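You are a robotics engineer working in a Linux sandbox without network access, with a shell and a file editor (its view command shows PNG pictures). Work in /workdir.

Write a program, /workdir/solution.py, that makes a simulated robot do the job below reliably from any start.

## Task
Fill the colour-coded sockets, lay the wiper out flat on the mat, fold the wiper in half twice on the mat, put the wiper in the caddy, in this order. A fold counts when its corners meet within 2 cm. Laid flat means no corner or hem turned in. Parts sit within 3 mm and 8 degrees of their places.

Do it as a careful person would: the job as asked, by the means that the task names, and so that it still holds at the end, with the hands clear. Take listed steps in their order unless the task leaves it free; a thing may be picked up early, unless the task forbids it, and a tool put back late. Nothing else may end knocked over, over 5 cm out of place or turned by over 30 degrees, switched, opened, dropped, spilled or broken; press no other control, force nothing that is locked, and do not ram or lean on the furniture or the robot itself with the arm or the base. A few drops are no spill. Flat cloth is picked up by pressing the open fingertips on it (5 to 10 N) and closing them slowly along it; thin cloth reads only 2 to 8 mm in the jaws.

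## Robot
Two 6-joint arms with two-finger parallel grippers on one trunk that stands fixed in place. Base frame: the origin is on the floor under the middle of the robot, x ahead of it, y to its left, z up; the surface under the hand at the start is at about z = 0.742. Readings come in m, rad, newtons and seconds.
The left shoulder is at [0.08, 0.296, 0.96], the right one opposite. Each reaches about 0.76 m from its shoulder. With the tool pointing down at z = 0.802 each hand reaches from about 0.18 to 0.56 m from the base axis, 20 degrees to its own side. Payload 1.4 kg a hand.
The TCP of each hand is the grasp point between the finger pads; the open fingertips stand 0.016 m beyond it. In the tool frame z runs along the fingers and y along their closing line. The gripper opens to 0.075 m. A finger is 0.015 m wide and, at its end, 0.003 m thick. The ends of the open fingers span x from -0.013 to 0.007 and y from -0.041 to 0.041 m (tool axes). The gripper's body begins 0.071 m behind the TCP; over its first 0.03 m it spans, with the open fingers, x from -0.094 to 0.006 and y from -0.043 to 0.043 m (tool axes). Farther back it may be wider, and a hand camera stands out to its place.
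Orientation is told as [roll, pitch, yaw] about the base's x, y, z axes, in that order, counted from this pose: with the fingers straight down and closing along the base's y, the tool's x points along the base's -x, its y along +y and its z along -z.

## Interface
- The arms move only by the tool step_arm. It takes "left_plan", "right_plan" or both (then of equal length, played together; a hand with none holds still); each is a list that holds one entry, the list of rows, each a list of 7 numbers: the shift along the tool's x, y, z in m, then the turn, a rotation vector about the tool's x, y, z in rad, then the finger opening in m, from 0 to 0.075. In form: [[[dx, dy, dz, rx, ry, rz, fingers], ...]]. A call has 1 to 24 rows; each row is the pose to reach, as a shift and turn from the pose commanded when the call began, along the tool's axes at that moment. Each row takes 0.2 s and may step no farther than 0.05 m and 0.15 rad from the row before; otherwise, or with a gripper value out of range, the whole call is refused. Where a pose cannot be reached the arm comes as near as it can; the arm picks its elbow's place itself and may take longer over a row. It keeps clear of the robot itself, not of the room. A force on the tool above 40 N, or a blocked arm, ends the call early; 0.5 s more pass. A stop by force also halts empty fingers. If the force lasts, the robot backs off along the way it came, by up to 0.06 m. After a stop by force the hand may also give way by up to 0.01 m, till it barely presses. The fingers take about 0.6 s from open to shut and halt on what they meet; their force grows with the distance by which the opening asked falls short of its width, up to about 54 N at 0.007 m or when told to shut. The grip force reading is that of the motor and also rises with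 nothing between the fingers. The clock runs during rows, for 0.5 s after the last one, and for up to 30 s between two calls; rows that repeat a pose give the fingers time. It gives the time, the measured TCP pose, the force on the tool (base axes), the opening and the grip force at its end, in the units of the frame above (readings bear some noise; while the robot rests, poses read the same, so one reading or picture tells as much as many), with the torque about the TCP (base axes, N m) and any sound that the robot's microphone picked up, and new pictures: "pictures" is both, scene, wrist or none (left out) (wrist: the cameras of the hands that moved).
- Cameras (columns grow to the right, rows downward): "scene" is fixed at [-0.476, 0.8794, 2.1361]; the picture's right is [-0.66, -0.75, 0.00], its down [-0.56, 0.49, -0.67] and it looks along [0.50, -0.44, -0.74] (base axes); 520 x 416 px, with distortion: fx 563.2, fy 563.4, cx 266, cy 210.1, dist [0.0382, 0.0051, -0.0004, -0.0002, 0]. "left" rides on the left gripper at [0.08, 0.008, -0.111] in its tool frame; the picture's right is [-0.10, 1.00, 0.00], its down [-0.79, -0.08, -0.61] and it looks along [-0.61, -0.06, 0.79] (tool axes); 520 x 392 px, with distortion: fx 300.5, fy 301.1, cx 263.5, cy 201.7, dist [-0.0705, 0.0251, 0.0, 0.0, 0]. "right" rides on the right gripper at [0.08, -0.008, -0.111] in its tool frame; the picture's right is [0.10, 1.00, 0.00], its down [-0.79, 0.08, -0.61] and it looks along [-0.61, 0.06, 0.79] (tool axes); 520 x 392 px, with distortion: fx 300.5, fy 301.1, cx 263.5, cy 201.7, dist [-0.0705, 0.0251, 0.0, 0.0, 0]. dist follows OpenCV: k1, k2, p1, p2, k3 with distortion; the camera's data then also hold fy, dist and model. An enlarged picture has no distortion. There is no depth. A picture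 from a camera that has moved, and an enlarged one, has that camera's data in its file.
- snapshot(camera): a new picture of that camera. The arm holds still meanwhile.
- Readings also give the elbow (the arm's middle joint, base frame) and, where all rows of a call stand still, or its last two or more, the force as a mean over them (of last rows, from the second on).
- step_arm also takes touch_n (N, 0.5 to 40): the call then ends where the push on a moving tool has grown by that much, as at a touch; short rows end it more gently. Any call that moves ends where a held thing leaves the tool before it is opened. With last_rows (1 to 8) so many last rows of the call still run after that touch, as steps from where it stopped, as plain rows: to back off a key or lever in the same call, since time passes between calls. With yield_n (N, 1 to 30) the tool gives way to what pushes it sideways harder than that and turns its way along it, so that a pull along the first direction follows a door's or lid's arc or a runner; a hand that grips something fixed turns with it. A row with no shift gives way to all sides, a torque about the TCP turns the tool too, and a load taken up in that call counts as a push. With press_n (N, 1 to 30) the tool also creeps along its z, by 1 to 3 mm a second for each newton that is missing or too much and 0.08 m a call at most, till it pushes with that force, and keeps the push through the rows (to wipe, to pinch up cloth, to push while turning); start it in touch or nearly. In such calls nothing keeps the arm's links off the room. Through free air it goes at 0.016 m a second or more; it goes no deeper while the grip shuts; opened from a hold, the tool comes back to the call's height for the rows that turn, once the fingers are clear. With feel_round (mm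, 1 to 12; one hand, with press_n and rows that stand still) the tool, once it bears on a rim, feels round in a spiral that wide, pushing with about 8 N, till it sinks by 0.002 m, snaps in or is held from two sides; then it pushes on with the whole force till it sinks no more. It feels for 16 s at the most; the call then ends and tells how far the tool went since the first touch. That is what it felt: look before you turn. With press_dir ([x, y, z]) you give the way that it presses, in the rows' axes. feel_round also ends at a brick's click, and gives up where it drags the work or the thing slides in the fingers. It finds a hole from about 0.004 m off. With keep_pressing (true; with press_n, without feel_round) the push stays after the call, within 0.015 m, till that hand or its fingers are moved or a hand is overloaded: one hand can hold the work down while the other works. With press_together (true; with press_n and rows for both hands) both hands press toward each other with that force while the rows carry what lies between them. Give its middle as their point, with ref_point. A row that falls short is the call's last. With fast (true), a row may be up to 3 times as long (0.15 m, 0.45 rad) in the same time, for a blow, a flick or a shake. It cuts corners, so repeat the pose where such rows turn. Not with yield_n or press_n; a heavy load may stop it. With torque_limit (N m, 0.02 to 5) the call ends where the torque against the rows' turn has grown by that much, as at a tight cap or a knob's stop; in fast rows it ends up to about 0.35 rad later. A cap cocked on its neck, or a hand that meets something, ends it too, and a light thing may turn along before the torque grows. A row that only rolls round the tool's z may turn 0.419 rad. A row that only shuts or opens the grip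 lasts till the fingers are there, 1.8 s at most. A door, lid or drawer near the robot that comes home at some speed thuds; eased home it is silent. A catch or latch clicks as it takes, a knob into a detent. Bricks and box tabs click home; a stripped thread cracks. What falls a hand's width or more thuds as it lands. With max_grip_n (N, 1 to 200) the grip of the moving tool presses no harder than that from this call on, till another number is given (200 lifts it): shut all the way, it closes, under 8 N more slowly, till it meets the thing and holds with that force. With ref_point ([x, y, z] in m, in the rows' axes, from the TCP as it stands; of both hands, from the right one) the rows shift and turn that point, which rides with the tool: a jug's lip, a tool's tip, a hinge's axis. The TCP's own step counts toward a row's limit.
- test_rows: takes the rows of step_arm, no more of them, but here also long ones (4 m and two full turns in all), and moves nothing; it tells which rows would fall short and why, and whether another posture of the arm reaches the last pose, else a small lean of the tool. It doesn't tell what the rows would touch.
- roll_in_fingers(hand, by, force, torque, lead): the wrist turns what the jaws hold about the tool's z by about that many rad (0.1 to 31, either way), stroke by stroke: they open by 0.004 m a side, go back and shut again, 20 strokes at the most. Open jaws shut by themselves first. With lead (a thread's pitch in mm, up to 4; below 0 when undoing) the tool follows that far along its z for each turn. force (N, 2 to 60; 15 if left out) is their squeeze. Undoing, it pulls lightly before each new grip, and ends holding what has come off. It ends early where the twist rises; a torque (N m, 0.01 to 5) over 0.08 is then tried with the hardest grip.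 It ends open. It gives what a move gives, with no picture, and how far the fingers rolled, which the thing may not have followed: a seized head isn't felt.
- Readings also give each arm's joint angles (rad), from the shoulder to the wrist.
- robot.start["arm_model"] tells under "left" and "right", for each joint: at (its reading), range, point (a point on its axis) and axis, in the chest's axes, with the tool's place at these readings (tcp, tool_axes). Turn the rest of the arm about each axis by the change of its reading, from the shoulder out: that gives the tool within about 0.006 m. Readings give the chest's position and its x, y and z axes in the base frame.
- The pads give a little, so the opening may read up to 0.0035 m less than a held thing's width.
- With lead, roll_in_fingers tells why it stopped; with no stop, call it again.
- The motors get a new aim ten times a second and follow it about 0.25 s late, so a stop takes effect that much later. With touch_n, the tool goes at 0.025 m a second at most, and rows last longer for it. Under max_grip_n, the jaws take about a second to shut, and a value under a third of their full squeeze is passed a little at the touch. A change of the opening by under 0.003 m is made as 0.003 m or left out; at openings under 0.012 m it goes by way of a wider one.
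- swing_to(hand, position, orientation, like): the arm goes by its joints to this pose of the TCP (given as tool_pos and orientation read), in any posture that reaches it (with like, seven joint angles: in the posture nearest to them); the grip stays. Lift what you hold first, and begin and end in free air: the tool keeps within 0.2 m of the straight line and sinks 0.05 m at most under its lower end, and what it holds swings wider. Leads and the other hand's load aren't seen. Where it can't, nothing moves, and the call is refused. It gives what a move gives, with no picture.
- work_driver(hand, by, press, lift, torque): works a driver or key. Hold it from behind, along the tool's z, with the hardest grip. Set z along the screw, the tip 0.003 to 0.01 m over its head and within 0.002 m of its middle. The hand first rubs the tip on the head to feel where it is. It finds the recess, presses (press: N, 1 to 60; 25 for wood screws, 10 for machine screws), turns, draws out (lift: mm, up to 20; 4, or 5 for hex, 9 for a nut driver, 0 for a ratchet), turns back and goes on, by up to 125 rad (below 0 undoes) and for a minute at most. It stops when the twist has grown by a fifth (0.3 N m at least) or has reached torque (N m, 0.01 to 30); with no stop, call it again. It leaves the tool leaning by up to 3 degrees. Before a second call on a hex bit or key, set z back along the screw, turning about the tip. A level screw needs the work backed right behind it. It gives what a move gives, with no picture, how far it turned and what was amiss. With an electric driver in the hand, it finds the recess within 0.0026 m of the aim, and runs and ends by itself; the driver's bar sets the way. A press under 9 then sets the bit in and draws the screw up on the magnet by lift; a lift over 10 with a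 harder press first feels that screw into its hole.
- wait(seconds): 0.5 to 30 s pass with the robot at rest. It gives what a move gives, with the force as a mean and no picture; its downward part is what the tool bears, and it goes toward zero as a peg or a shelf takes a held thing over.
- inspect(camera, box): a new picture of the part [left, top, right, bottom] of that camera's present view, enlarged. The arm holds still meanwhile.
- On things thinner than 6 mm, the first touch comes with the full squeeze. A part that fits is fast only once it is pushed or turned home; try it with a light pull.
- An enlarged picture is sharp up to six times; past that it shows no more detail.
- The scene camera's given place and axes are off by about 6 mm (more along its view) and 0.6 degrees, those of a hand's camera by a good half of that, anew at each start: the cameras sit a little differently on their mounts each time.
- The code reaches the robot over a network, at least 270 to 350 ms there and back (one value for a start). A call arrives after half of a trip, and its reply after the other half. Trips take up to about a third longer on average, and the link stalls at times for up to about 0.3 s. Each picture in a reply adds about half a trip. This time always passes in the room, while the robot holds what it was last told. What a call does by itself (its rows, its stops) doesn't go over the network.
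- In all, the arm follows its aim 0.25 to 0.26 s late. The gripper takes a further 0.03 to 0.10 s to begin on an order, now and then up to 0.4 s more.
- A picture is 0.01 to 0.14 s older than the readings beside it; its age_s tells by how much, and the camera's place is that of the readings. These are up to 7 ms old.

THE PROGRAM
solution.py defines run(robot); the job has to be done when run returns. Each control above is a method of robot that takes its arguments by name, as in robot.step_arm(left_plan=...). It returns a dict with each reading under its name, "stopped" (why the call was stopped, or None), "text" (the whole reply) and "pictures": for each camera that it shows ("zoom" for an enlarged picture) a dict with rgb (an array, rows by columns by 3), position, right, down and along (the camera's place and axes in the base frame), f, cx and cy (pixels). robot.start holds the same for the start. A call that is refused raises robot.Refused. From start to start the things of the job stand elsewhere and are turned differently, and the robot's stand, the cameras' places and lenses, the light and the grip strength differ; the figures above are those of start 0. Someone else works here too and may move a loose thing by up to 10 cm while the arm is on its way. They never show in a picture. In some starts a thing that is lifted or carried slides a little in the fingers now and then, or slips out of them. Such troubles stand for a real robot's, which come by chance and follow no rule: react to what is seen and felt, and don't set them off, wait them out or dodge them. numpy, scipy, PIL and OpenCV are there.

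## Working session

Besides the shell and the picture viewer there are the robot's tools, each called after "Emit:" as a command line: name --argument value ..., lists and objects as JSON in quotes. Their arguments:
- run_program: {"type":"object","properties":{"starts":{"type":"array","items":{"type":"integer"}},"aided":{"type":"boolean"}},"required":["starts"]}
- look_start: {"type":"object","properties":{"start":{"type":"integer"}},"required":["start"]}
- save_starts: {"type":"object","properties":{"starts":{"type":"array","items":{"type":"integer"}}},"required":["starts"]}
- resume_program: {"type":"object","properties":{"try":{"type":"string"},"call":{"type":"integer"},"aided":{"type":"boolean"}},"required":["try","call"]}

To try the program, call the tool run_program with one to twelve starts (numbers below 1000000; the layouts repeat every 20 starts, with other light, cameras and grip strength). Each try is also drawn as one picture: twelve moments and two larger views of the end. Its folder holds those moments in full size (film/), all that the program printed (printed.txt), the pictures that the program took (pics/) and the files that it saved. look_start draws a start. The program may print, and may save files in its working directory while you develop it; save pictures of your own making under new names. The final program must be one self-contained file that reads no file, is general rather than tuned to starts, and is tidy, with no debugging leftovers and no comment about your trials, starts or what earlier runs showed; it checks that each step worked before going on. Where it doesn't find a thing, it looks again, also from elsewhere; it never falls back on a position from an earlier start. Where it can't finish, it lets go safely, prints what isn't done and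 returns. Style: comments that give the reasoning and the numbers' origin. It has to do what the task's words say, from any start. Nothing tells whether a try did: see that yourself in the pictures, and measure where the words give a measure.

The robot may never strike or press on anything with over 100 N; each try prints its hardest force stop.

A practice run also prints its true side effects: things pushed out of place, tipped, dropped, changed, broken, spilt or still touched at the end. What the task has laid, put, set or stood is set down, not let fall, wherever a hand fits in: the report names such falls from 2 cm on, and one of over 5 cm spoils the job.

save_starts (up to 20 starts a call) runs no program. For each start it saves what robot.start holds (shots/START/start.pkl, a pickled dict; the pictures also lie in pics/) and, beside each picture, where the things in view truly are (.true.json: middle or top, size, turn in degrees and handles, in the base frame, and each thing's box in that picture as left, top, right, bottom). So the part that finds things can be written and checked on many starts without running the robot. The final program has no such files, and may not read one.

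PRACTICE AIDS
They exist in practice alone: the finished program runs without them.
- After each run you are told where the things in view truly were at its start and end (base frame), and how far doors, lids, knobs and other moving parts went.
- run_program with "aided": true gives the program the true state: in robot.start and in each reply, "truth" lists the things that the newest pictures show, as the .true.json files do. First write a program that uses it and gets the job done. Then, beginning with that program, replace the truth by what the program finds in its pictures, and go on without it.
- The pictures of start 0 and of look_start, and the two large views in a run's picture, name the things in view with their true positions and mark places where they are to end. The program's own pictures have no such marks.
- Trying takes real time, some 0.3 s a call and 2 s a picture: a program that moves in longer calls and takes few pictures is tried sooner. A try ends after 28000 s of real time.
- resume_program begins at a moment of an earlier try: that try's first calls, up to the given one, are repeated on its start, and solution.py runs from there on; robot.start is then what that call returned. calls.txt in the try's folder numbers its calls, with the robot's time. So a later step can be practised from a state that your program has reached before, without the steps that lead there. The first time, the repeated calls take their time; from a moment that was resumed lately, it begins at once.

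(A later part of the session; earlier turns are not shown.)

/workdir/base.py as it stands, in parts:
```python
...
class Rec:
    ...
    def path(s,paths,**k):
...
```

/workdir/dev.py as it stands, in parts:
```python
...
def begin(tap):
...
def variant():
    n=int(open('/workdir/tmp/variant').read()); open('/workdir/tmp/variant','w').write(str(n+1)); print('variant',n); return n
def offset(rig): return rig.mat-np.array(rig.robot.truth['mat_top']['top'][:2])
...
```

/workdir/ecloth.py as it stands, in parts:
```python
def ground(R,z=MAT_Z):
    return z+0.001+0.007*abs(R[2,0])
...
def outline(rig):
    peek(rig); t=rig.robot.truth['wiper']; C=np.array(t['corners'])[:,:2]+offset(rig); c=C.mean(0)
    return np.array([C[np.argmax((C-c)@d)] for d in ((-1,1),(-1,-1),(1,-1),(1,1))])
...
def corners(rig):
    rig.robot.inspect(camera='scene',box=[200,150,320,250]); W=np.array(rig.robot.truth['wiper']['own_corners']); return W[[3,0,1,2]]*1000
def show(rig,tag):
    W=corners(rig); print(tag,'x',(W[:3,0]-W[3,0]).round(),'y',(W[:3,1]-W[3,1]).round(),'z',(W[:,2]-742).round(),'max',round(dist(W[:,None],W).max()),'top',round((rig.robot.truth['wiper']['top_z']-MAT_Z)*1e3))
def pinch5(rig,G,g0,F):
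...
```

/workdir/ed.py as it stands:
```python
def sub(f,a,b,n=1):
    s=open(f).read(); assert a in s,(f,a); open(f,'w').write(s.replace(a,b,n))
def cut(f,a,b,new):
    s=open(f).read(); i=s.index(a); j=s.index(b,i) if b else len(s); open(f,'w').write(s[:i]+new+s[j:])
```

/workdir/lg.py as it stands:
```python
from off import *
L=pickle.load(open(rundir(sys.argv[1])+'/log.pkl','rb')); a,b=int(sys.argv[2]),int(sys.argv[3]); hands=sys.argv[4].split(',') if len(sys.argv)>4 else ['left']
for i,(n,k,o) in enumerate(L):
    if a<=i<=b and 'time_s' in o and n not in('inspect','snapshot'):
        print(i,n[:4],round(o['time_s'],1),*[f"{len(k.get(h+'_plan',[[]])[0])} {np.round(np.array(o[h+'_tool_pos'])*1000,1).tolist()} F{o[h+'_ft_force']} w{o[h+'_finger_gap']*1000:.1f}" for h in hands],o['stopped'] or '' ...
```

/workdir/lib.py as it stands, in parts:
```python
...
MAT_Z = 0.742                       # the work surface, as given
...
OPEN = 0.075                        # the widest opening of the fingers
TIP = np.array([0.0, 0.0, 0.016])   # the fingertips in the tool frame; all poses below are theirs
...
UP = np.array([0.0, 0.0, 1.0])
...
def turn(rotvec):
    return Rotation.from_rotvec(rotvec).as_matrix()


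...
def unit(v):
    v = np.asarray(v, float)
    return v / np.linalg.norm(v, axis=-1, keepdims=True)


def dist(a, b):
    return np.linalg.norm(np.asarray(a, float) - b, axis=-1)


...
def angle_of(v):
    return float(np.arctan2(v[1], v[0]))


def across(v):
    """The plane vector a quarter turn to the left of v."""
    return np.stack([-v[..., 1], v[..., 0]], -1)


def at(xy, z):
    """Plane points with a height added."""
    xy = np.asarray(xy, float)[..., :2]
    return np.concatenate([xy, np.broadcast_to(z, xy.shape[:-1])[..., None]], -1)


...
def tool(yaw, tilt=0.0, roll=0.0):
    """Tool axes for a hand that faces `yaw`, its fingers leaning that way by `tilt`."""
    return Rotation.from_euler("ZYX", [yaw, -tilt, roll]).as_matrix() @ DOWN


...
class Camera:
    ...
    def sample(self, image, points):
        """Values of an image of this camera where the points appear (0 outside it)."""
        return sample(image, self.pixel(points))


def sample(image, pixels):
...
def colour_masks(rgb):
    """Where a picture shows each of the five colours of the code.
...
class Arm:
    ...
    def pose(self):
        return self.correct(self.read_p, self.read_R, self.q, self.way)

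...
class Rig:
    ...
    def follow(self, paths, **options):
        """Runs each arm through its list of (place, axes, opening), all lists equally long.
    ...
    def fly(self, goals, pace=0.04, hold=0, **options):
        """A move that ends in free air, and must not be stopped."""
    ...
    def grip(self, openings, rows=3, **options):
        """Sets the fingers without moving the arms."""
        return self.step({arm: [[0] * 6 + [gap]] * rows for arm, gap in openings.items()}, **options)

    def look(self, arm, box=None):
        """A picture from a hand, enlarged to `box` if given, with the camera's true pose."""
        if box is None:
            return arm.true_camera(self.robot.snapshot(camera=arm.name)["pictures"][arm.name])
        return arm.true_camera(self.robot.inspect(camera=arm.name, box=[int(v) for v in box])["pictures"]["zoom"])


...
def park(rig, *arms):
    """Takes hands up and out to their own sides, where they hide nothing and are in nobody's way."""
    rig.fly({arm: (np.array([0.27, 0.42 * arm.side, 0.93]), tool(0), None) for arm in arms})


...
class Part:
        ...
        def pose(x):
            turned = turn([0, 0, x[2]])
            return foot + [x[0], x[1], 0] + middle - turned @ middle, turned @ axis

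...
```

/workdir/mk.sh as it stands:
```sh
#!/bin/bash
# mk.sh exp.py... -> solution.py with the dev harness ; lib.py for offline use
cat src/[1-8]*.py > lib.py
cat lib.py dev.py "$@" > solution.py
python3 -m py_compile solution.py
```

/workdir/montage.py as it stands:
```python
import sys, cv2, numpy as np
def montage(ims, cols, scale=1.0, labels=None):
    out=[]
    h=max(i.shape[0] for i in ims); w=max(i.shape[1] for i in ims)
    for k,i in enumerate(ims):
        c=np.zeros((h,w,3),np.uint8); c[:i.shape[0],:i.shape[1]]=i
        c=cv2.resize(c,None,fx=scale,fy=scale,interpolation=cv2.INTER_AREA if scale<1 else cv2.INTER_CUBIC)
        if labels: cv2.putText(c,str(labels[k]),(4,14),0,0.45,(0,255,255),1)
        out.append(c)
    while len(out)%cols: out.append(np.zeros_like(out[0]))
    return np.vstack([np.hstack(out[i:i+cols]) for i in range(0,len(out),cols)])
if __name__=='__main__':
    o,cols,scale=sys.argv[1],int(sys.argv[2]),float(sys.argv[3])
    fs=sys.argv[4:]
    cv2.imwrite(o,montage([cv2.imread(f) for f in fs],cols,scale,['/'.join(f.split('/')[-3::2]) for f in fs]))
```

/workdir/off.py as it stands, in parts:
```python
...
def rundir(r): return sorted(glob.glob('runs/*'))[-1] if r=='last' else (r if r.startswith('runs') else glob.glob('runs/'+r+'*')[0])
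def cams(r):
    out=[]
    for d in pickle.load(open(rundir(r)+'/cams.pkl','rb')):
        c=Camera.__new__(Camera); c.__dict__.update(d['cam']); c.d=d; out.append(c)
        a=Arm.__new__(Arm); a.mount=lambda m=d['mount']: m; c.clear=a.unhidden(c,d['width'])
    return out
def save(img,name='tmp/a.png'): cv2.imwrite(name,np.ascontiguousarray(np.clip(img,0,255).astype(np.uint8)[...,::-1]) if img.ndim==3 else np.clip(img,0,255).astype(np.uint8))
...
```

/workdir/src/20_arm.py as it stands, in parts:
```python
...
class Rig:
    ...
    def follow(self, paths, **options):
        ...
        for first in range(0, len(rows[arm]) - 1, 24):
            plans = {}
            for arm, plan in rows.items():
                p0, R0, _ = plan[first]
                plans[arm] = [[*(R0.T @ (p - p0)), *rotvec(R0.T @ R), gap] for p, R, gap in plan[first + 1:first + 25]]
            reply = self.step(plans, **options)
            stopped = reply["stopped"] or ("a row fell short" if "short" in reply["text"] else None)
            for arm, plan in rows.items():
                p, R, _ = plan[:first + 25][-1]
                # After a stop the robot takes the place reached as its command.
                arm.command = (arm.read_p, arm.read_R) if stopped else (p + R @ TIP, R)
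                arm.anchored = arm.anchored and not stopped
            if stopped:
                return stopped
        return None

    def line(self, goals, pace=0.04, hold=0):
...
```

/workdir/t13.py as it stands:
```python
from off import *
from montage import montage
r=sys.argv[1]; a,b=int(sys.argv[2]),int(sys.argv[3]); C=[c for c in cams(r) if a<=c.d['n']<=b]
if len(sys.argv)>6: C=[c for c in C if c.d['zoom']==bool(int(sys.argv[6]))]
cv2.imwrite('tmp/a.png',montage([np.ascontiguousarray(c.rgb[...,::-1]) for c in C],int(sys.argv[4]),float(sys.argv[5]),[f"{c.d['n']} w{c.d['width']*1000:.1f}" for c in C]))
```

```bash
cd /workdir && cat > pv.py <<'EOF'
# pv.py RUN cols scale [first last]: all pictures the program took (hand pictures turned upright if flag u), skipping tiny truth zooms
import sys,glob,json,cv2,numpy as np,os
from off import rundir
from montage import montage
r=rundir(sys.argv[1]); fs=sorted(glob.glob(r+'/pics/*.png')); calls={}
for ln in open(r+'/calls.txt'):
    p=ln.split()
    if p and p[0].strip('.:').isdigit(): calls[int(p[0].strip('.:'))]=ln
print(len(fs),[os.path.basename(f) for f in fs][:60]); print(list(calls.values())[-3:])
EOF
python3 pv.py last 3 1; python3 t13.py last 0 999 4 0.7
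```

```text
16 ['120_zoom.png', '126_left.png', '127_zoom.png', '129_left.png', '130_zoom.png', '136_right.png', '137_zoom.png', '142_zoom.png', '143_left.png', '144_zoom.png', '147_zoom.png', '148_left.png', '149_right.png', '151_left.png', '153_zoom.png', '157_right.png']
['124 204.4 s step_arm\n', '125 206.6 s step_arm\n', '126 207.0 s snapshot\n']
```

View /workdir/tmp/a.png

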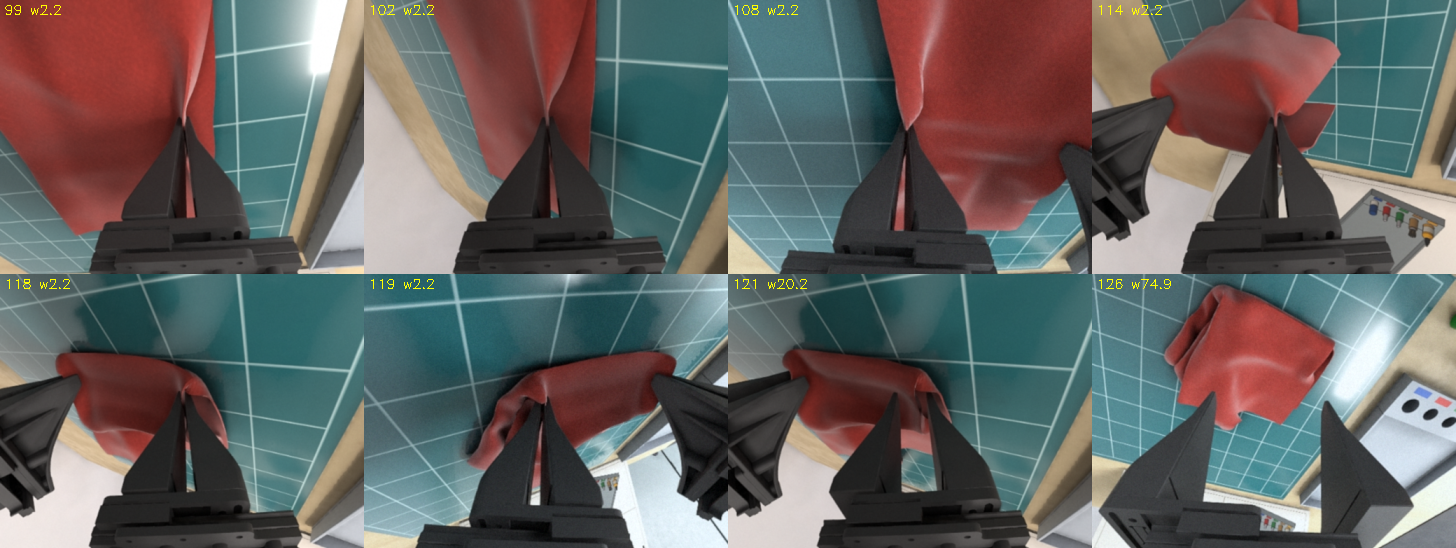

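```bash
cd /workdir && cat > e16.py <<'EOF'
def rolled(R,axis,ang): return turn(at(axis,0)*ang)@R
def experiment(tap):
    rig=begin(tap); r,l=rig.right,rig.left
    v=variant(); bias,gt=VAR[v]
    C=outline(rig); a,b=(C[0]+C[3])/2,(C[1]+C[2])/2; n=unit(a-b); u=-across(n); W0=corners(rig)
    F,g0=8,0.072; ro=0.72; gl=0.03
    xy=b+n*0.088; R=tool(angle_of(n),0.62); Rl=rolled(tool(angle_of(u)),u,-ro)
    def low(inset,z,along=0,g=gl):   # pose with the lower fingertip there
        return at(a-n*inset+u*along,MAT_Z+z)-Rl[:,1]*(g/2+0.003)-u3*0.003,Rl,g
    u3=at(u,0)
    rig.fly({r:(at(xy,0.78),R,g0),l:low(-0.03,0.04)})
    rig.fly({r:(at(xy,ground(R)+0.01),R,g0),l:low(-0.025,0.008)},pace=0.015)
    p=at(xy+0.7*(xy-r.pose[0][:2]),ground(R))
    s=rig.follow({r:[(p,R,g0,F*k) for k in (0,0.3,0.6,1,1)]+[(p,R,w,F) for w in np.linspace(g0,gt,7)[1:]]+[(p,R,gt,F)]*2}); print('tent',s,(corners(rig)-W0)[:,:2].round().tolist()); rig.look(l)
    s=rig.follow({l:[(*low(i,0.0),1.5) for i in np.linspace(-0.025,0.02,10)]+[(*low(0.02,0),1.5)]*2}); print('in',s,((l.pose[0]-low(0.02,0)[0])*1e3).round(),(corners(rig)-W0)[:,:2].round().tolist()); rig.look(l); rig.look(r)
    rig.follow({r:[(p,R,w,F) for w in np.linspace(gt,0.075,7)[1:]]+[(p,R,0.075,0),(p+0.03*UP,R,0.075)]}); rig.look(l); rig.look(r)
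    W=corners(rig); print('flat',(W-W0)[:,:2].round().tolist())
    C=outline(rig); a,b=(C[0]+C[3])/2,(C[1]+C[2])/2; n=unit(a-b); u=-across(n)
    pl=low(0.012,0.001,bias)[0]
    rig.fly({l:(pl,Rl,gl)},pace=0.006,hold=2); rig.grip({l:0.0},rows=4); print('grip',l.width); rig.look(l)
    xr=b+n*0.018; Rr=tool(angle_of(n),0.5)
    S=pinch5(rig,{r:(xr,Rr)},0.045,8); rig.follow({r:[(*S[r],0,8*k) for k in (0.5,0)]}); print('R',r.width); rig.look(r)
    G={l:(pl[:2],Rl,0,0.0),r:(xr,Rr,-0.015,1)}; print('sep',dist(pl[:2],xr))
    H=0.15; d=-u; pre=-0.10*d; ax=np.cross(UP,at(d,0))
    def poly(pts,step=0.012):
        pts=np.array(pts,float); rows=[]
        for a,b in zip(pts,pts[1:]):
            m=int(max(dist(a[:2],b[:2])/step,abs(a[2]-b[2])/0.1))+1; rows+=list(np.linspace(a,b,m+1)[1:])
        return {a:[(at(xy+pre+d*(s+dz*min(s/0.14,1)*0.5),MAT_Z+h+dz*(h-0.015)/(H-0.015)),turn(ax*ro*k)@R,0) for s,h,ro in rows] for a,(xy,R,dz,k) in G.items()}
    rig.fly({a:(at(xy,MAT_Z+H+dz),R,0) for a,(xy,R,dz,k) in G.items()},pace=0.012)
    rig.fly({a:(at(xy+pre,MAT_Z+H+dz),R,0) for a,(xy,R,dz,k) in G.items()},pace=0.02,hold=2); show(rig,'up'); rig.look(l); rig.look(r)
    P=poly([(0,H,0),(0.08,0.07,0.2),(0.14,0.02,0.6),(0.17,0.015,0.6)])
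    s=rig.follow(P); show(rig,'down'+(s or '')); rig.look(l); rig.look(r)
    rig.grip({l:0.012,r:0.025},rows=3)
    rig.fly({l:(P[l][-1][0]+at(n*0.05,0.005),Rl,None),r:(P[r][-1][0]+at(d*0.02-n*0.02,0.04),P[r][-1][1],None)},pace=0.008); show(rig,'end'); rig.look(l)
    rig.fly({a:(a.pose[0]+0.08*UP,G[a][1],None) for a in G})
    park(rig,l); rig.fly({r:(at(C.mean(0)+[-0.06,0],0.88),tool(0.3),OPEN)}); rig.look(r)
VAR=[(0.008,0.035),(0.008,0.035)]
EOF
echo 0 > tmp/variant; ./mk.sh ecloth.py e16.py
```

```text
(no output)
```

Emit:
resume_program --try "021_start0" --call 93 --aided true

```text
start 0: the program ran to its end; ended at 214 s after 42 calls; force stops 1, the hardest at 40 N; side effects: none; picture: runs/048_start0/film.png
truly, at the start (base frame, m): oil dropper middle [0.234, 0.334, 0.782], turned 131.0 degrees; tip brush middle [0.233, 0.413, 0.776], turned 118.0 degrees; green gauge middle [0.215, 0.179, 0.773], turned -56.0 degrees; red gauge middle [0.249, 0.243, 0.773], turned -59.0 degrees; wax stick middle [0.323, 0.478, 0.771], turned -139.0 degrees; wiper middle [0.451, -0.362, 0.742], its own corners [[0.273, -0.248, 0.744], [0.298, -0.513, 0.742], [0.635, -0.481, 0.741], [0.603, -0.205, 0.743]], 99% lying open; mat top [0.42, -0.07, 0.742], turned -90.0 degrees; caddy top [0.488, 0.275, 0.744], turned -90.0 degrees; caddy middle [0.46, 0.275, 0.752], turned -90.0 degrees
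truly, at the end (base frame, m): oil dropper middle [0.234, 0.334, 0.782], turned 131.0 degrees; tip brush middle [0.233, 0.413, 0.776], turned 118.0 degrees; green gauge middle [0.215, 0.179, 0.773], turned -56.0 degrees; red gauge middle [0.249, 0.243, 0.773], turned -59.0 degrees; wax stick middle [0.323, 0.478, 0.771], turned -139.0 degrees; wiper middle [0.393, 0.009, 0.75], its own corners [[0.254, 0.061, 0.743], [0.529, 0.045, 0.743], [0.441, 0.098, 0.754], [0.396, 0.017, 0.756]], 35% lying open; mat top [0.42, -0.07, 0.742], turned -90.0 degrees; caddy top [0.488, 0.275, 0.744], turned -90.0 degrees; caddy middle [0.46, 0.275, 0.752], turned -90.0 degrees; leaflet middle [0.769, 0.01, 0.873], turned -90.0 degrees
variant 0
tent None [[13.0, -6.0], [13.0, -6.0], [-13.0, -5.0], [-13.0, -4.0]]
in stopped in row 7 (left hand): the force on the tool passed its limit at 40 N (the readings are from after the stop); the commanded pose is now the measured one [ 4. 40.  0.] [[12.0, -5.0], [11.0, -5.0], [-10.0, -4.0], [-10.0, -4.0]]
flat [[2.0, -4.0], [1.0, -4.0], [2.0, -3.0], [2.0, -2.0]]
grip 0.0019
R 0.0
sep 0.12594023812330074
up x [ -17. -274.   -1.] y [-72. -33. -48.] z [48.  1.  1. 69.] max 284 top 154
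down x [ -31. -177.   98.] y [-84. -37. -53.] z [14.  1.  1. 14.] max 275 top 30
end x [ -45. -187.   88.] y [-81. -37. -53.] z [14.  1.  1. 12.] max 275 top 29
```

```bash
cd /workdir && python3 t13.py last 0 999 5 0.6
```

```text
(no output)
```

View /workdir/tmp/a.png

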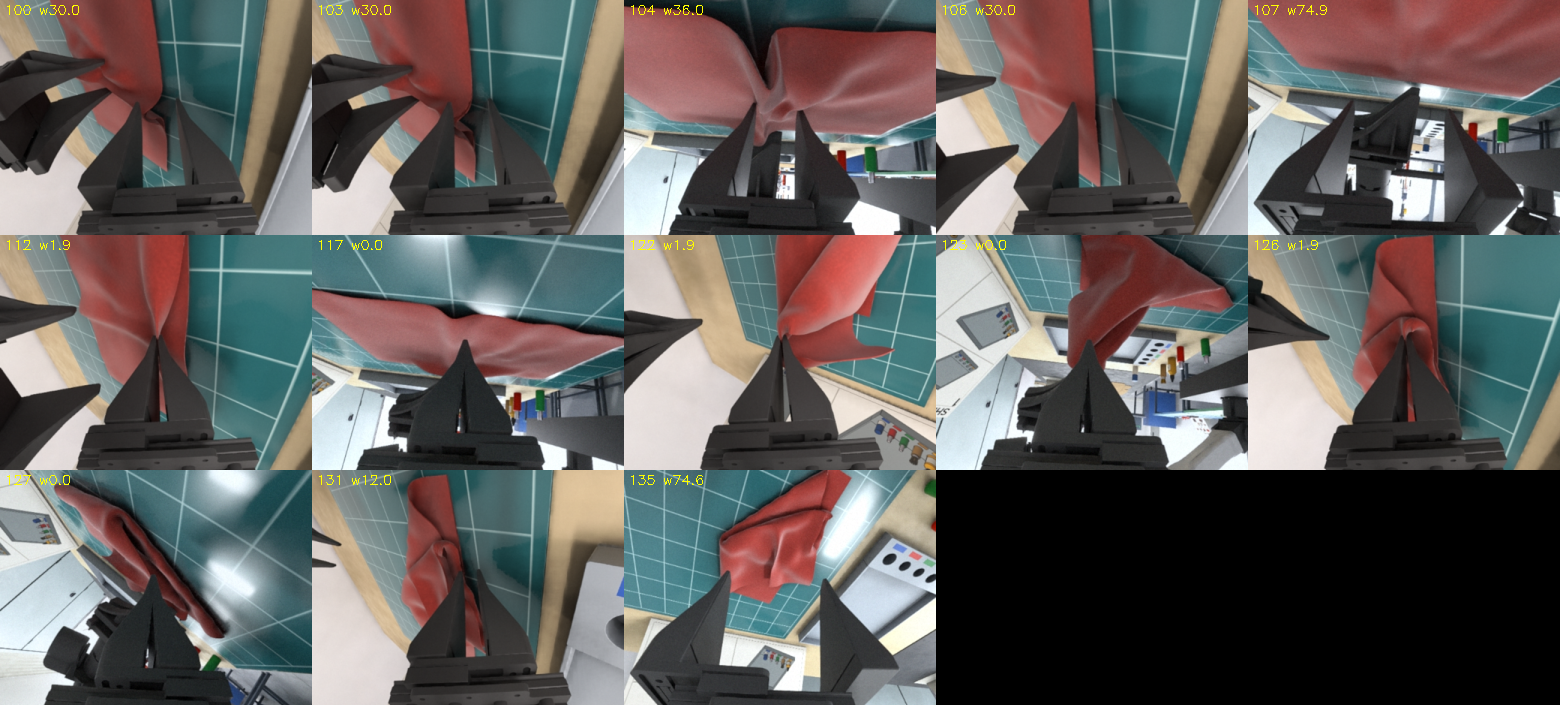

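```bash
cd /workdir && python3 lg.py last 2 24 left,right | cut -c1-170
```

```text
3 step 157.6 14 [387.9, 89.2, 809.8] F[-2.7, 0.4, 1.0] w30.0 14 [383.3, -32.3, 792.0] F[-1.7, -0.2, 0.7] w72.0  
4 step 159.0 3 [390.1, 82.5, 779.2] F[-1.6, 0.9, 0.6] w30.0 3 [385.6, -29.1, 771.0] F[-0.3, -1.0, 0.5] w72.0  
5 step 163.2 0 [390.1, 82.6, 779.3] F[1.0, 0.0, 0.1] w30.0 13 [382.4, -30.1, 758.7] F[-0.6, -1.1, 7.4] w33.4  
8 step 166.3 12 [388.6, 75.7, 769.1] F[0.2, -0.1, 1.0] w30.0 0 [386.2, -27.7, 760.4] F[-0.4, 0.2, 0.6] w36.0 stopped in row 7 (left hand): the force on the tool passed it
12 step 170.1 0 [388.6, 75.8, 769.0] F[0.0, 0.8, 0.5] w30.0 8 [399.0, -16.2, 812.3] F[-0.9, 0.3, -1.4] w74.9  
17 step 174.4 8 [397.5, 43.9, 771.2] F[-0.2, 0.6, 0.6] w30.0 0 [398.3, -15.6, 812.2] F[0.9, 0.7, -0.8] w74.9  
18 step 176.2 4 [397.7, 42.5, 771.5] F[0.2, 0.1, 0.6] w1.9 0 [398.3, -15.6, 812.3] F[0.6, -0.1, 0.0] w74.9  
20 step 177.8 0 [397.6, 42.4, 771.5] F[0.0, 0.7, 0.8] w1.9 2 [398.5, -83.4, 807.2] F[1.8, 0.6, -1.0] w45.1  
21 step 179.1 0 [397.6, 42.5, 771.5] F[-0.2, 0.7, 0.9] w1.9 2 [399.3, -82.6, 792.2] F[-1.9, 0.8, -0.1] w45.1  
22 step 184.4 0 [397.6, 42.4, 771.5] F[0.0, -1.3, 0.0] w1.9 17 [371.8, -108.3, 761.6] F[0.5, -0.5, 0.6] w0.0  
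23 step 185.7 0 [397.6, 42.4, 771.5] F[0.2, -0.1, 1.0] w1.9 2 [382.9, -98.1, 774.7] F[-0.8, -0.6, -2.3] w0.0  
```

```bash
cd /workdir && python3 - <<'EOF'
from ed import *
sub('src/20_arm.py','''                p, R, _ = plan[:first + 25][-1]
                # After a stop the robot takes the place reached as its command.
                arm.command = (arm.read_p, arm.read_R) if stopped else (p + R @ TIP, R)
                arm.anchored = arm.anchored and not stopped
            if stopped:
                return stopped
''','''                p, R, _ = plan[:first + 25][-1]
                arm.command = p + R @ TIP, R
            if stopped:
                # After a stop the robot takes the places reached as its command, for both arms.
                for arm in self.arms if reply["stopped"] else rows:
                    arm.command, arm.anchored = (arm.read_p, arm.read_R), False
                return stopped
''')
sub('e16.py','''[(*low(i,0.0),1.5) for i in np.linspace(-0.025,0.02,10)]+[(*low(0.02,0),1.5)]*2''','''[low(i,0.005) for i in np.linspace(-0.025,0.018,10)]+[low(0.018,0.005)]*2''')
sub('e16.py','low(0.02,0)[0]','low(0.018,0.005)[0]')
sub('e16.py','low(0.012,0.001,bias)','low(0.012,0.005,bias)')
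EOF
echo 0 > tmp/variant; ./mk.sh ecloth.py e16.py
```

```text
(no output)
```

Emit:
resume_program --try "021_start0" --call 93 --aided true

```text
start 0: the program ran to its end; ended at 215 s after 41 calls; force stops 0; side effects: none; picture: runs/049_start0/film.png
truly, at the start (base frame, m): oil dropper middle [0.234, 0.334, 0.782], turned 131.0 degrees; tip brush middle [0.233, 0.413, 0.776], turned 118.0 degrees; green gauge middle [0.215, 0.179, 0.773], turned -56.0 degrees; red gauge middle [0.249, 0.243, 0.773], turned -59.0 degrees; wax stick middle [0.323, 0.478, 0.771], turned -139.0 degrees; wiper middle [0.451, -0.362, 0.742], its own corners [[0.273, -0.248, 0.744], [0.298, -0.513, 0.742], [0.635, -0.481, 0.741], [0.603, -0.205, 0.743]], 99% lying open; mat top [0.42, -0.07, 0.742], turned -90.0 degrees; caddy top [0.488, 0.275, 0.744], turned -90.0 degrees; caddy middle [0.46, 0.275, 0.752], turned -90.0 degrees
truly, at the end (base frame, m): oil dropper middle [0.234, 0.334, 0.782], turned 131.0 degrees; tip brush middle [0.233, 0.413, 0.776], turned 118.0 degrees; green gauge middle [0.215, 0.179, 0.773], turned -56.0 degrees; red gauge middle [0.249, 0.243, 0.773], turned -59.0 degrees; wax stick middle [0.323, 0.478, 0.771], turned -139.0 degrees; wiper middle [0.384, -0.049, 0.756], its own corners [[0.343, -0.034, 0.743], [0.48, -0.059, 0.743], [0.427, 0.078, 0.743], [0.425, 0.012, 0.766]], 30% lying open; mat top [0.42, -0.07, 0.742], turned -90.0 degrees; caddy top [0.488, 0.275, 0.744], turned -90.0 degrees; caddy middle [0.46, 0.275, 0.752], turned -90.0 degrees; leaflet middle [0.769, 0.01, 0.873], turned -90.0 degrees
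variant 0
tent None [[14.0, -6.0], [14.0, -6.0], [-12.0, -5.0], [-13.0, -5.0]]
in None [0. 2. 2.] [[17.0, -5.0], [15.0, -5.0], [-13.0, -5.0], [-13.0, -4.0]]
flat [[13.0, 5.0], [11.0, 5.0], [-2.0, 2.0], [-2.0, 3.0]]
grip 0.0017
R 0.0019
sep 0.12573124861001383
up x [ -42. -166.  -48.] y [ -64.  -99. -117.] z [ 9.  1.  1. 64.] max 203 top 157
down x [ -2. -83.  54.] y [ -66. -112. -137.] z [25.  1.  1.  1.] max 147 top 41
end x [ -2. -84.  53.] y [ -66. -112. -137.] z [24.  1.  1.  1.] max 147 top 42
```

```bash
cd /workdir && python3 t13.py last 0 999 5 0.6
```

```text
(no output)
```

View /workdir/tmp/a.png

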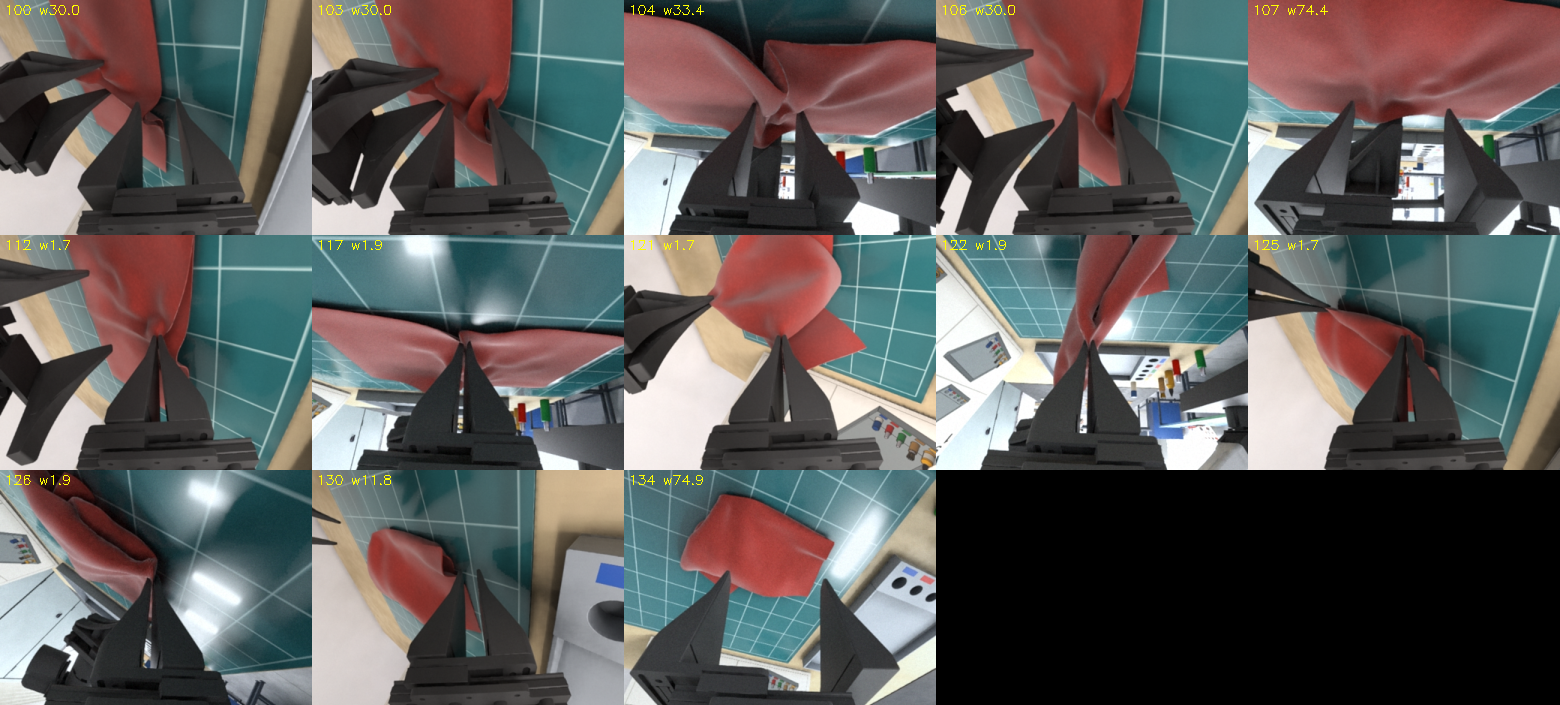

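```bash
cd /workdir && python3 -c "
from off import *
C=cams('last')
ims=[]
for c in (C[0],C[1],C[3],C[5]):
    im=c.rgb[110:280,200:340]; ims.append(cv2.resize(im,None,fx=2.6,fy=2.6,interpolation=cv2.INTER_CUBIC))
save(np.hstack(ims))"
```

```text
(no output)
```

View /workdir/tmp/a.png

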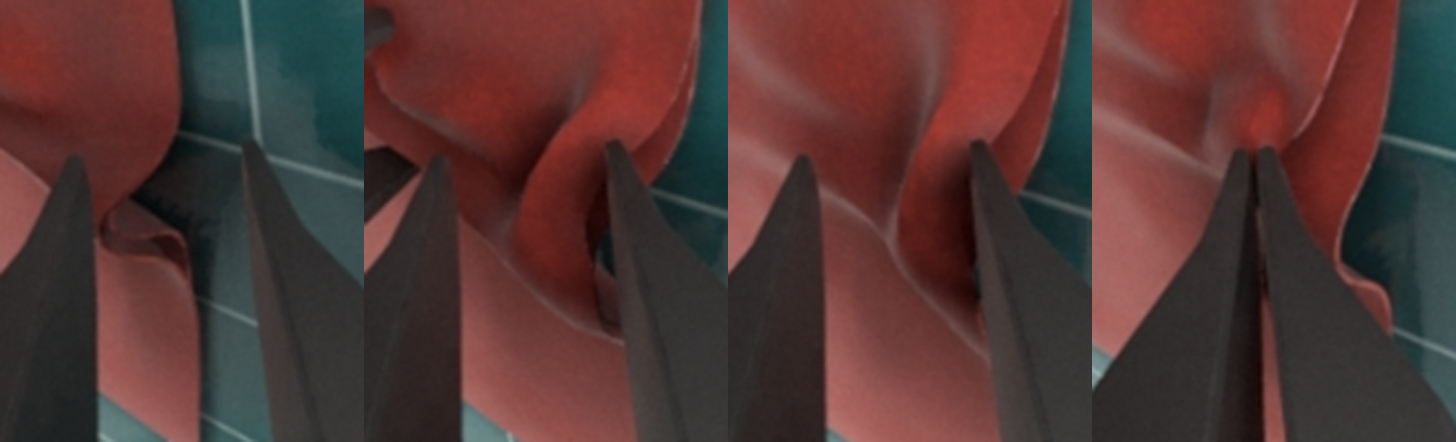

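```bash
cd /workdir && for r in 043 044 045; do grep "^w \|^up\|^down\|^stop" runs/${r}_start0/printed.txt | cut -c1-100; done; python3 -c "
from off import *
from montage import montage
C=[]
for r in ('043','044','045'):
    c=cams(r); C+=c[-4:]
cv2.imwrite('tmp/a.png',montage([np.ascontiguousarray(c.rgb[::-1,::-1,::-1]) for c in C],4,0.72,[f\"{c.d['n']} w{c.d['width']*1000:.1f}\" for c in C]))"
```

```text
w 0.0067 0.005
up x [-22.  -8.  -4.] y [  5.  -8. -14.] z [38. 14. 21. 29.] max 31 top 158
down x [-19.  14.   9.] y [  3. -12. -15.] z [2. 1. 3. 2.] max 36 top 35
stop stopped in row 15 (left hand): [np.float64(-0.5), np.float64(0.1)]
w 0.0043 0.0046
stop stopped in row 17 (left hand): [np.float64(0.3), np.float64(0.8)]
w 0.0053 0.0034
stop stopped in row 16 (right hand) [np.float64(-0.6), np.float64(0.4)]
w 0.0048 0.0031
w 0.0074 0.0046
up x [-42. -15.   0.] y [33. 27. 26.] z [54. 19. 17. 19.] max 64 top 158
down x [-35.   3.   6.] y [48. 24. 24.] z [5. 1. 2. 5.] max 59 top 35
w 0.0086 0.0043
up x [-28.  -8.  -3.] y [ -3.  -7. -11.] z [28. 17. 18. 25.] max 28 top 147
down x [-9.  6.  9.] y [  0.  -9. -11.] z [2. 1. 2. 5.] max 21 top 33
```

View /workdir/tmp/a.png

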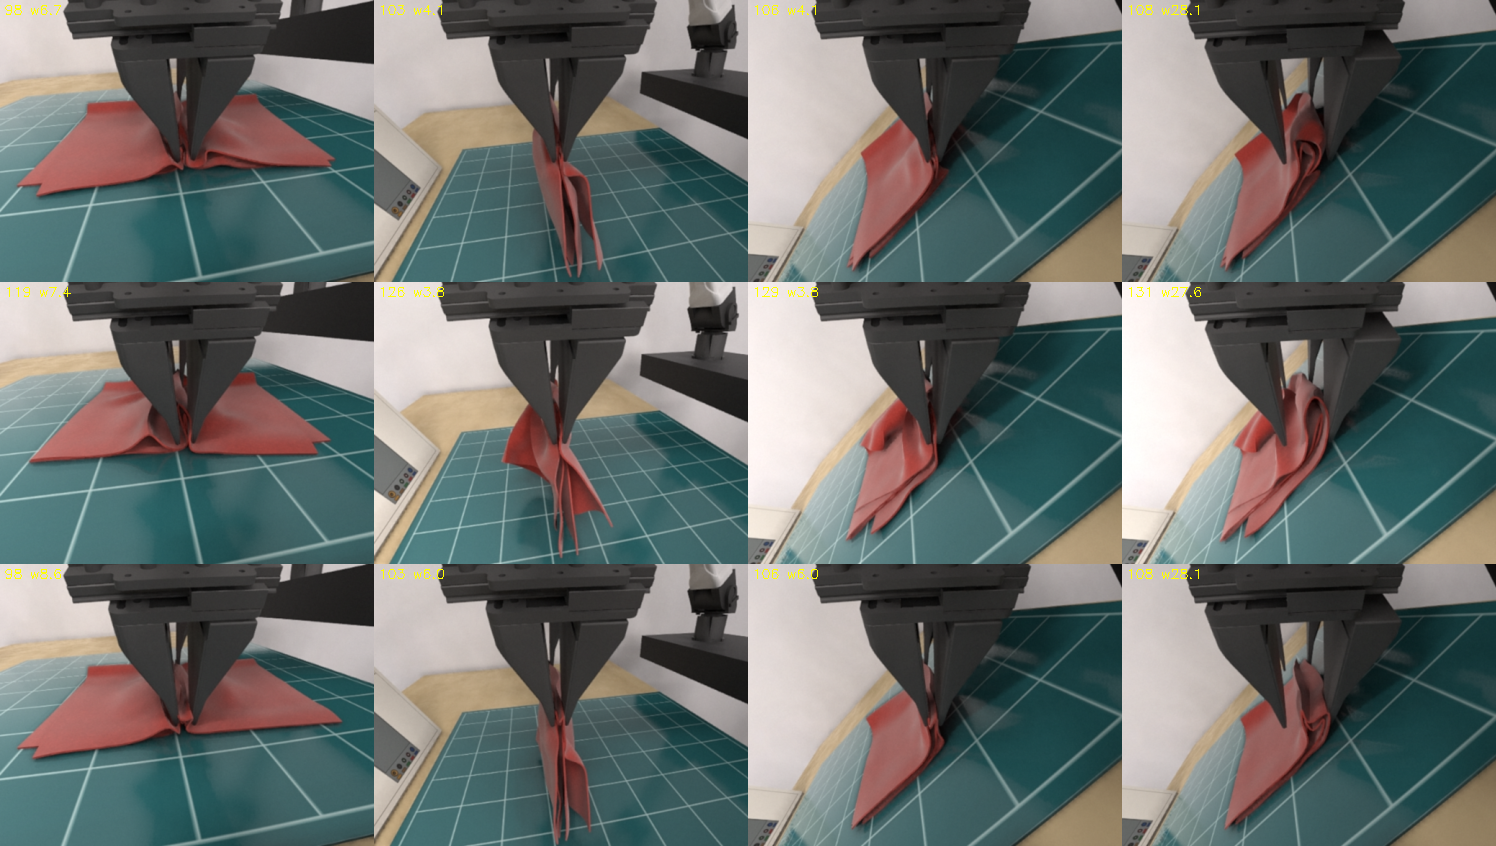

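```bash
cd /workdir && cat > e16.py <<'EOF'
def rolled(R,axis,ang): return turn(at(axis,0)*ang)@R
def hem_profile(cam,a,n,u):
    """height of the red silhouette's lower border in the upright plane through the hem"""
    s=np.arange(-0.05,0.0501,0.002); h=np.arange(-0.012,0.04,0.001)
    P=at(a+s[:,None,None]*u+0*h[None,:,None],MAT_Z+h[None,:]+0*s[:,None])
    red=cam.sample(colour_masks(cam.rgb)['red']|~cam.clear,P)>0.5
    return s,h[red.argmax(1)]
def experiment(tap):
    rig=begin(tap); r,l=rig.right,rig.left
    v=variant(); bias,gt=VAR[v]
    C=outline(rig); a,b=(C[0]+C[3])/2,(C[1]+C[2])/2; n=unit(a-b); u=-across(n); W0=corners(rig)
    F,g0=8,0.072; ro=0.72; gl=0.04
    xy=b+n*0.092; R=tool(angle_of(n),0.65); Rl=rolled(tool(angle_of(u)),u,-ro)
    def low(inset,z,along=0,g=gl):   # pose with the lower fingertip there
        return at(a-n*inset+u*along,MAT_Z+z)-Rl[:,1]*(g/2+0.003)-u3*0.003,Rl,g
    u3=at(u,0)
    rig.fly({r:(at(xy,0.78),R,g0),l:low(-0.04,0.04,0.03)})
    rig.fly({r:(at(xy,ground(R)+0.01),R,g0),l:low(-0.04,0.008,0.03)},pace=0.015)
    p=at(xy+0.7*(xy-r.pose[0][:2]),ground(R))
    s=rig.follow({r:[(p,R,g0,F*k) for k in (0,0.3,0.6,1,1)]+[(p,R,w,F) for w in np.linspace(g0,gt,7)[1:]]+[(p,R,gt,F)]*2}); print('tent',s,(corners(rig)-W0)[:,:2].round().tolist()); c=rig.look(l)
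    s,h=hem_profile(c,a-n*0.002,n,u); print((h*1000).round().astype(int)[::2].tolist()); w=np.maximum(h-0.5*h.max(),0); apex=s@w/w.sum(); print('apex',apex)
    s=rig.follow({l:[low(i,0.003,apex) for i in np.linspace(-0.03,0.006,8)]+[low(0.006,0.003,apex)]*2}); print('in',s,((l.pose[0]-low(0.006,0.003,apex)[0])*1e3).round()); rig.look(l)
    rig.grip({l:0.0},rows=4); print('grip',l.width); rig.look(l)
    rig.follow({r:[(p,R,w,F) for w in np.linspace(gt,0.075,7)[1:]]+[(p,R,0.075,0),(p+0.03*UP,R,0.075)]}); rig.look(l); rig.look(r)
    W=corners(rig); print('flat',(W-W0)[:,:2].round().tolist())
    def off():
        W=corners(rig)/1000; m=W[:,:2].mean(0)+offset(rig); return (l.pose[0][:2]+0.003*u-m)@u
    e=off(); print('off centre',e); pl=low(0.006,0.003,apex)[0]+(bias-e)*u3
    rig.grip({l:0.012}); rig.fly({l:(pl,Rl,0.012)},pace=0.004,hold=1); rig.grip({l:0.0}); print('off centre',off(),l.width); rig.look(l)
    C=outline(rig); a,b=(C[0]+C[3])/2,(C[1]+C[2])/2; n=unit(a-b); u=-across(n)
    xr=b+n*0.018; Rr=tool(angle_of(n),0.5)
    S=pinch5(rig,{r:(xr,Rr)},0.045,8); rig.follow({r:[(*S[r],0,8*k) for k in (0.5,0)]}); print('R',r.width); rig.look(r)
    G={l:(pl[:2],Rl,0,0.0),r:(xr,Rr,-0.015,1)}; print('sep',dist(pl[:2],xr))
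    H=0.15; d=-u; pre=-0.10*d; ax=np.cross(UP,at(d,0))
    def poly(pts,step=0.012):
        pts=np.array(pts,float); rows=[]
        for a,b in zip(pts,pts[1:]):
            m=int(max(dist(a[:2],b[:2])/step,abs(a[2]-b[2])/0.1))+1; rows+=list(np.linspace(a,b,m+1)[1:])
        return {a:[(at(xy+pre+d*(s+dz*min(s/0.14,1)*0.5),MAT_Z+h+dz*(h-0.015)/(H-0.015)),turn(ax*ro*k)@R,0) for s,h,ro in rows] for a,(xy,R,dz,k) in G.items()}
    rig.fly({a:(at(xy,MAT_Z+H+dz),R,0) for a,(xy,R,dz,k) in G.items()},pace=0.012)
    rig.fly({a:(at(xy+pre,MAT_Z+H+dz),R,0) for a,(xy,R,dz,k) in G.items()},pace=0.02,hold=2); show(rig,'up'); rig.look(l); rig.look(r)
    P=poly([(0,H,0),(0.08,0.07,0.2),(0.14,0.02,0.6),(0.17,0.015,0.6)])
    s=rig.follow(P); show(rig,'down'+(s or '')); rig.look(l); rig.look(r)
    rig.grip({l:0.012,r:0.025},rows=3)
    rig.fly({l:(P[l][-1][0]+at(n*0.05,0.005),Rl,None),r:(P[r][-1][0]+at(d*0.02-n*0.02,0.04),P[r][-1][1],None)},pace=0.008); show(rig,'end'); rig.look(l)
    rig.fly({a:(a.pose[0]+0.08*UP,G[a][1],None) for a in G})
    park(rig,l); rig.fly({r:(at(C.mean(0)+[-0.06,0],0.88),tool(0.3),OPEN)}); rig.look(r)
VAR=[(0.008,0.03),(0.008,0.03)]
EOF
echo 0 > tmp/variant; ./mk.sh ecloth.py e16.py
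```

```text
(no output)
```

Emit:
resume_program --try "021_start0" --call 93 --aided true

```text
start 0: the program ran to its end; ended at 226 s after 44 calls; force stops 0; side effects: none; picture: runs/050_start0/film.png
truly, at the start (base frame, m): oil dropper middle [0.234, 0.334, 0.782], turned 131.0 degrees; tip brush middle [0.233, 0.413, 0.776], turned 118.0 degrees; green gauge middle [0.215, 0.179, 0.773], turned -56.0 degrees; red gauge middle [0.249, 0.243, 0.773], turned -59.0 degrees; wax stick middle [0.323, 0.478, 0.771], turned -139.0 degrees; wiper middle [0.451, -0.362, 0.742], its own corners [[0.273, -0.248, 0.744], [0.298, -0.513, 0.742], [0.635, -0.481, 0.741], [0.603, -0.205, 0.743]], 99% lying open; mat top [0.42, -0.07, 0.742], turned -90.0 degrees; caddy top [0.488, 0.275, 0.744], turned -90.0 degrees; caddy middle [0.46, 0.275, 0.752], turned -90.0 degrees
truly, at the end (base frame, m): oil dropper middle [0.234, 0.334, 0.782], turned 131.0 degrees; tip brush middle [0.233, 0.413, 0.776], turned 118.0 degrees; green gauge middle [0.215, 0.179, 0.773], turned -56.0 degrees; red gauge middle [0.249, 0.243, 0.773], turned -59.0 degrees; wax stick middle [0.323, 0.478, 0.771], turned -139.0 degrees; wiper middle [0.376, -0.024, 0.749], its own corners [[0.454, 0.035, 0.743], [0.454, 0.05, 0.743], [0.459, 0.051, 0.745], [0.424, 0.057, 0.744]], 26% lying open; mat top [0.42, -0.07, 0.742], turned -90.0 degrees; caddy top [0.488, 0.275, 0.744], turned -90.0 degrees; caddy middle [0.46, 0.275, 0.752], turned -90.0 degrees; leaflet middle [0.769, 0.01, 0.873], turned -90.0 degrees
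variant 0
tent None [[13.0, -11.0], [12.0, -10.0], [-16.0, -5.0], [-16.0, -5.0]]
[-12, 13, 2, 2, 2, 2, 2, 2, 2, 2, 2, 2, 4, 9, 16, 25, 26, 21, 13, 7, 5, 4, 3, 3, 3, 3]
apex 0.0022500000000000454
in None [-0.  1.  2.]
grip 0.0022
flat [[15.0, 5.0], [22.0, 8.0], [-11.0, 5.0], [-5.0, 4.0]]
off centre -0.0024156523892699382
off centre 0.007206158698629575 0.0024
R 0.0026
sep 0.12275051110427666
up x [-92. -96. -68.] y [ 9. -1. 13.] z [40. 15. 48. 82.] max 117 top 166
down x [-35.  -5.  -5.] y [  5. -16.  -2.] z [3. 1. 1. 3.] max 37 top 30
end x [-35.  -5.  -5.] y [  6. -16.  -1.] z [2. 1. 1. 3.] max 37 top 31
```

```bash
cd /workdir && python3 t13.py last 0 999 5 0.6
```

```text
(no output)
```

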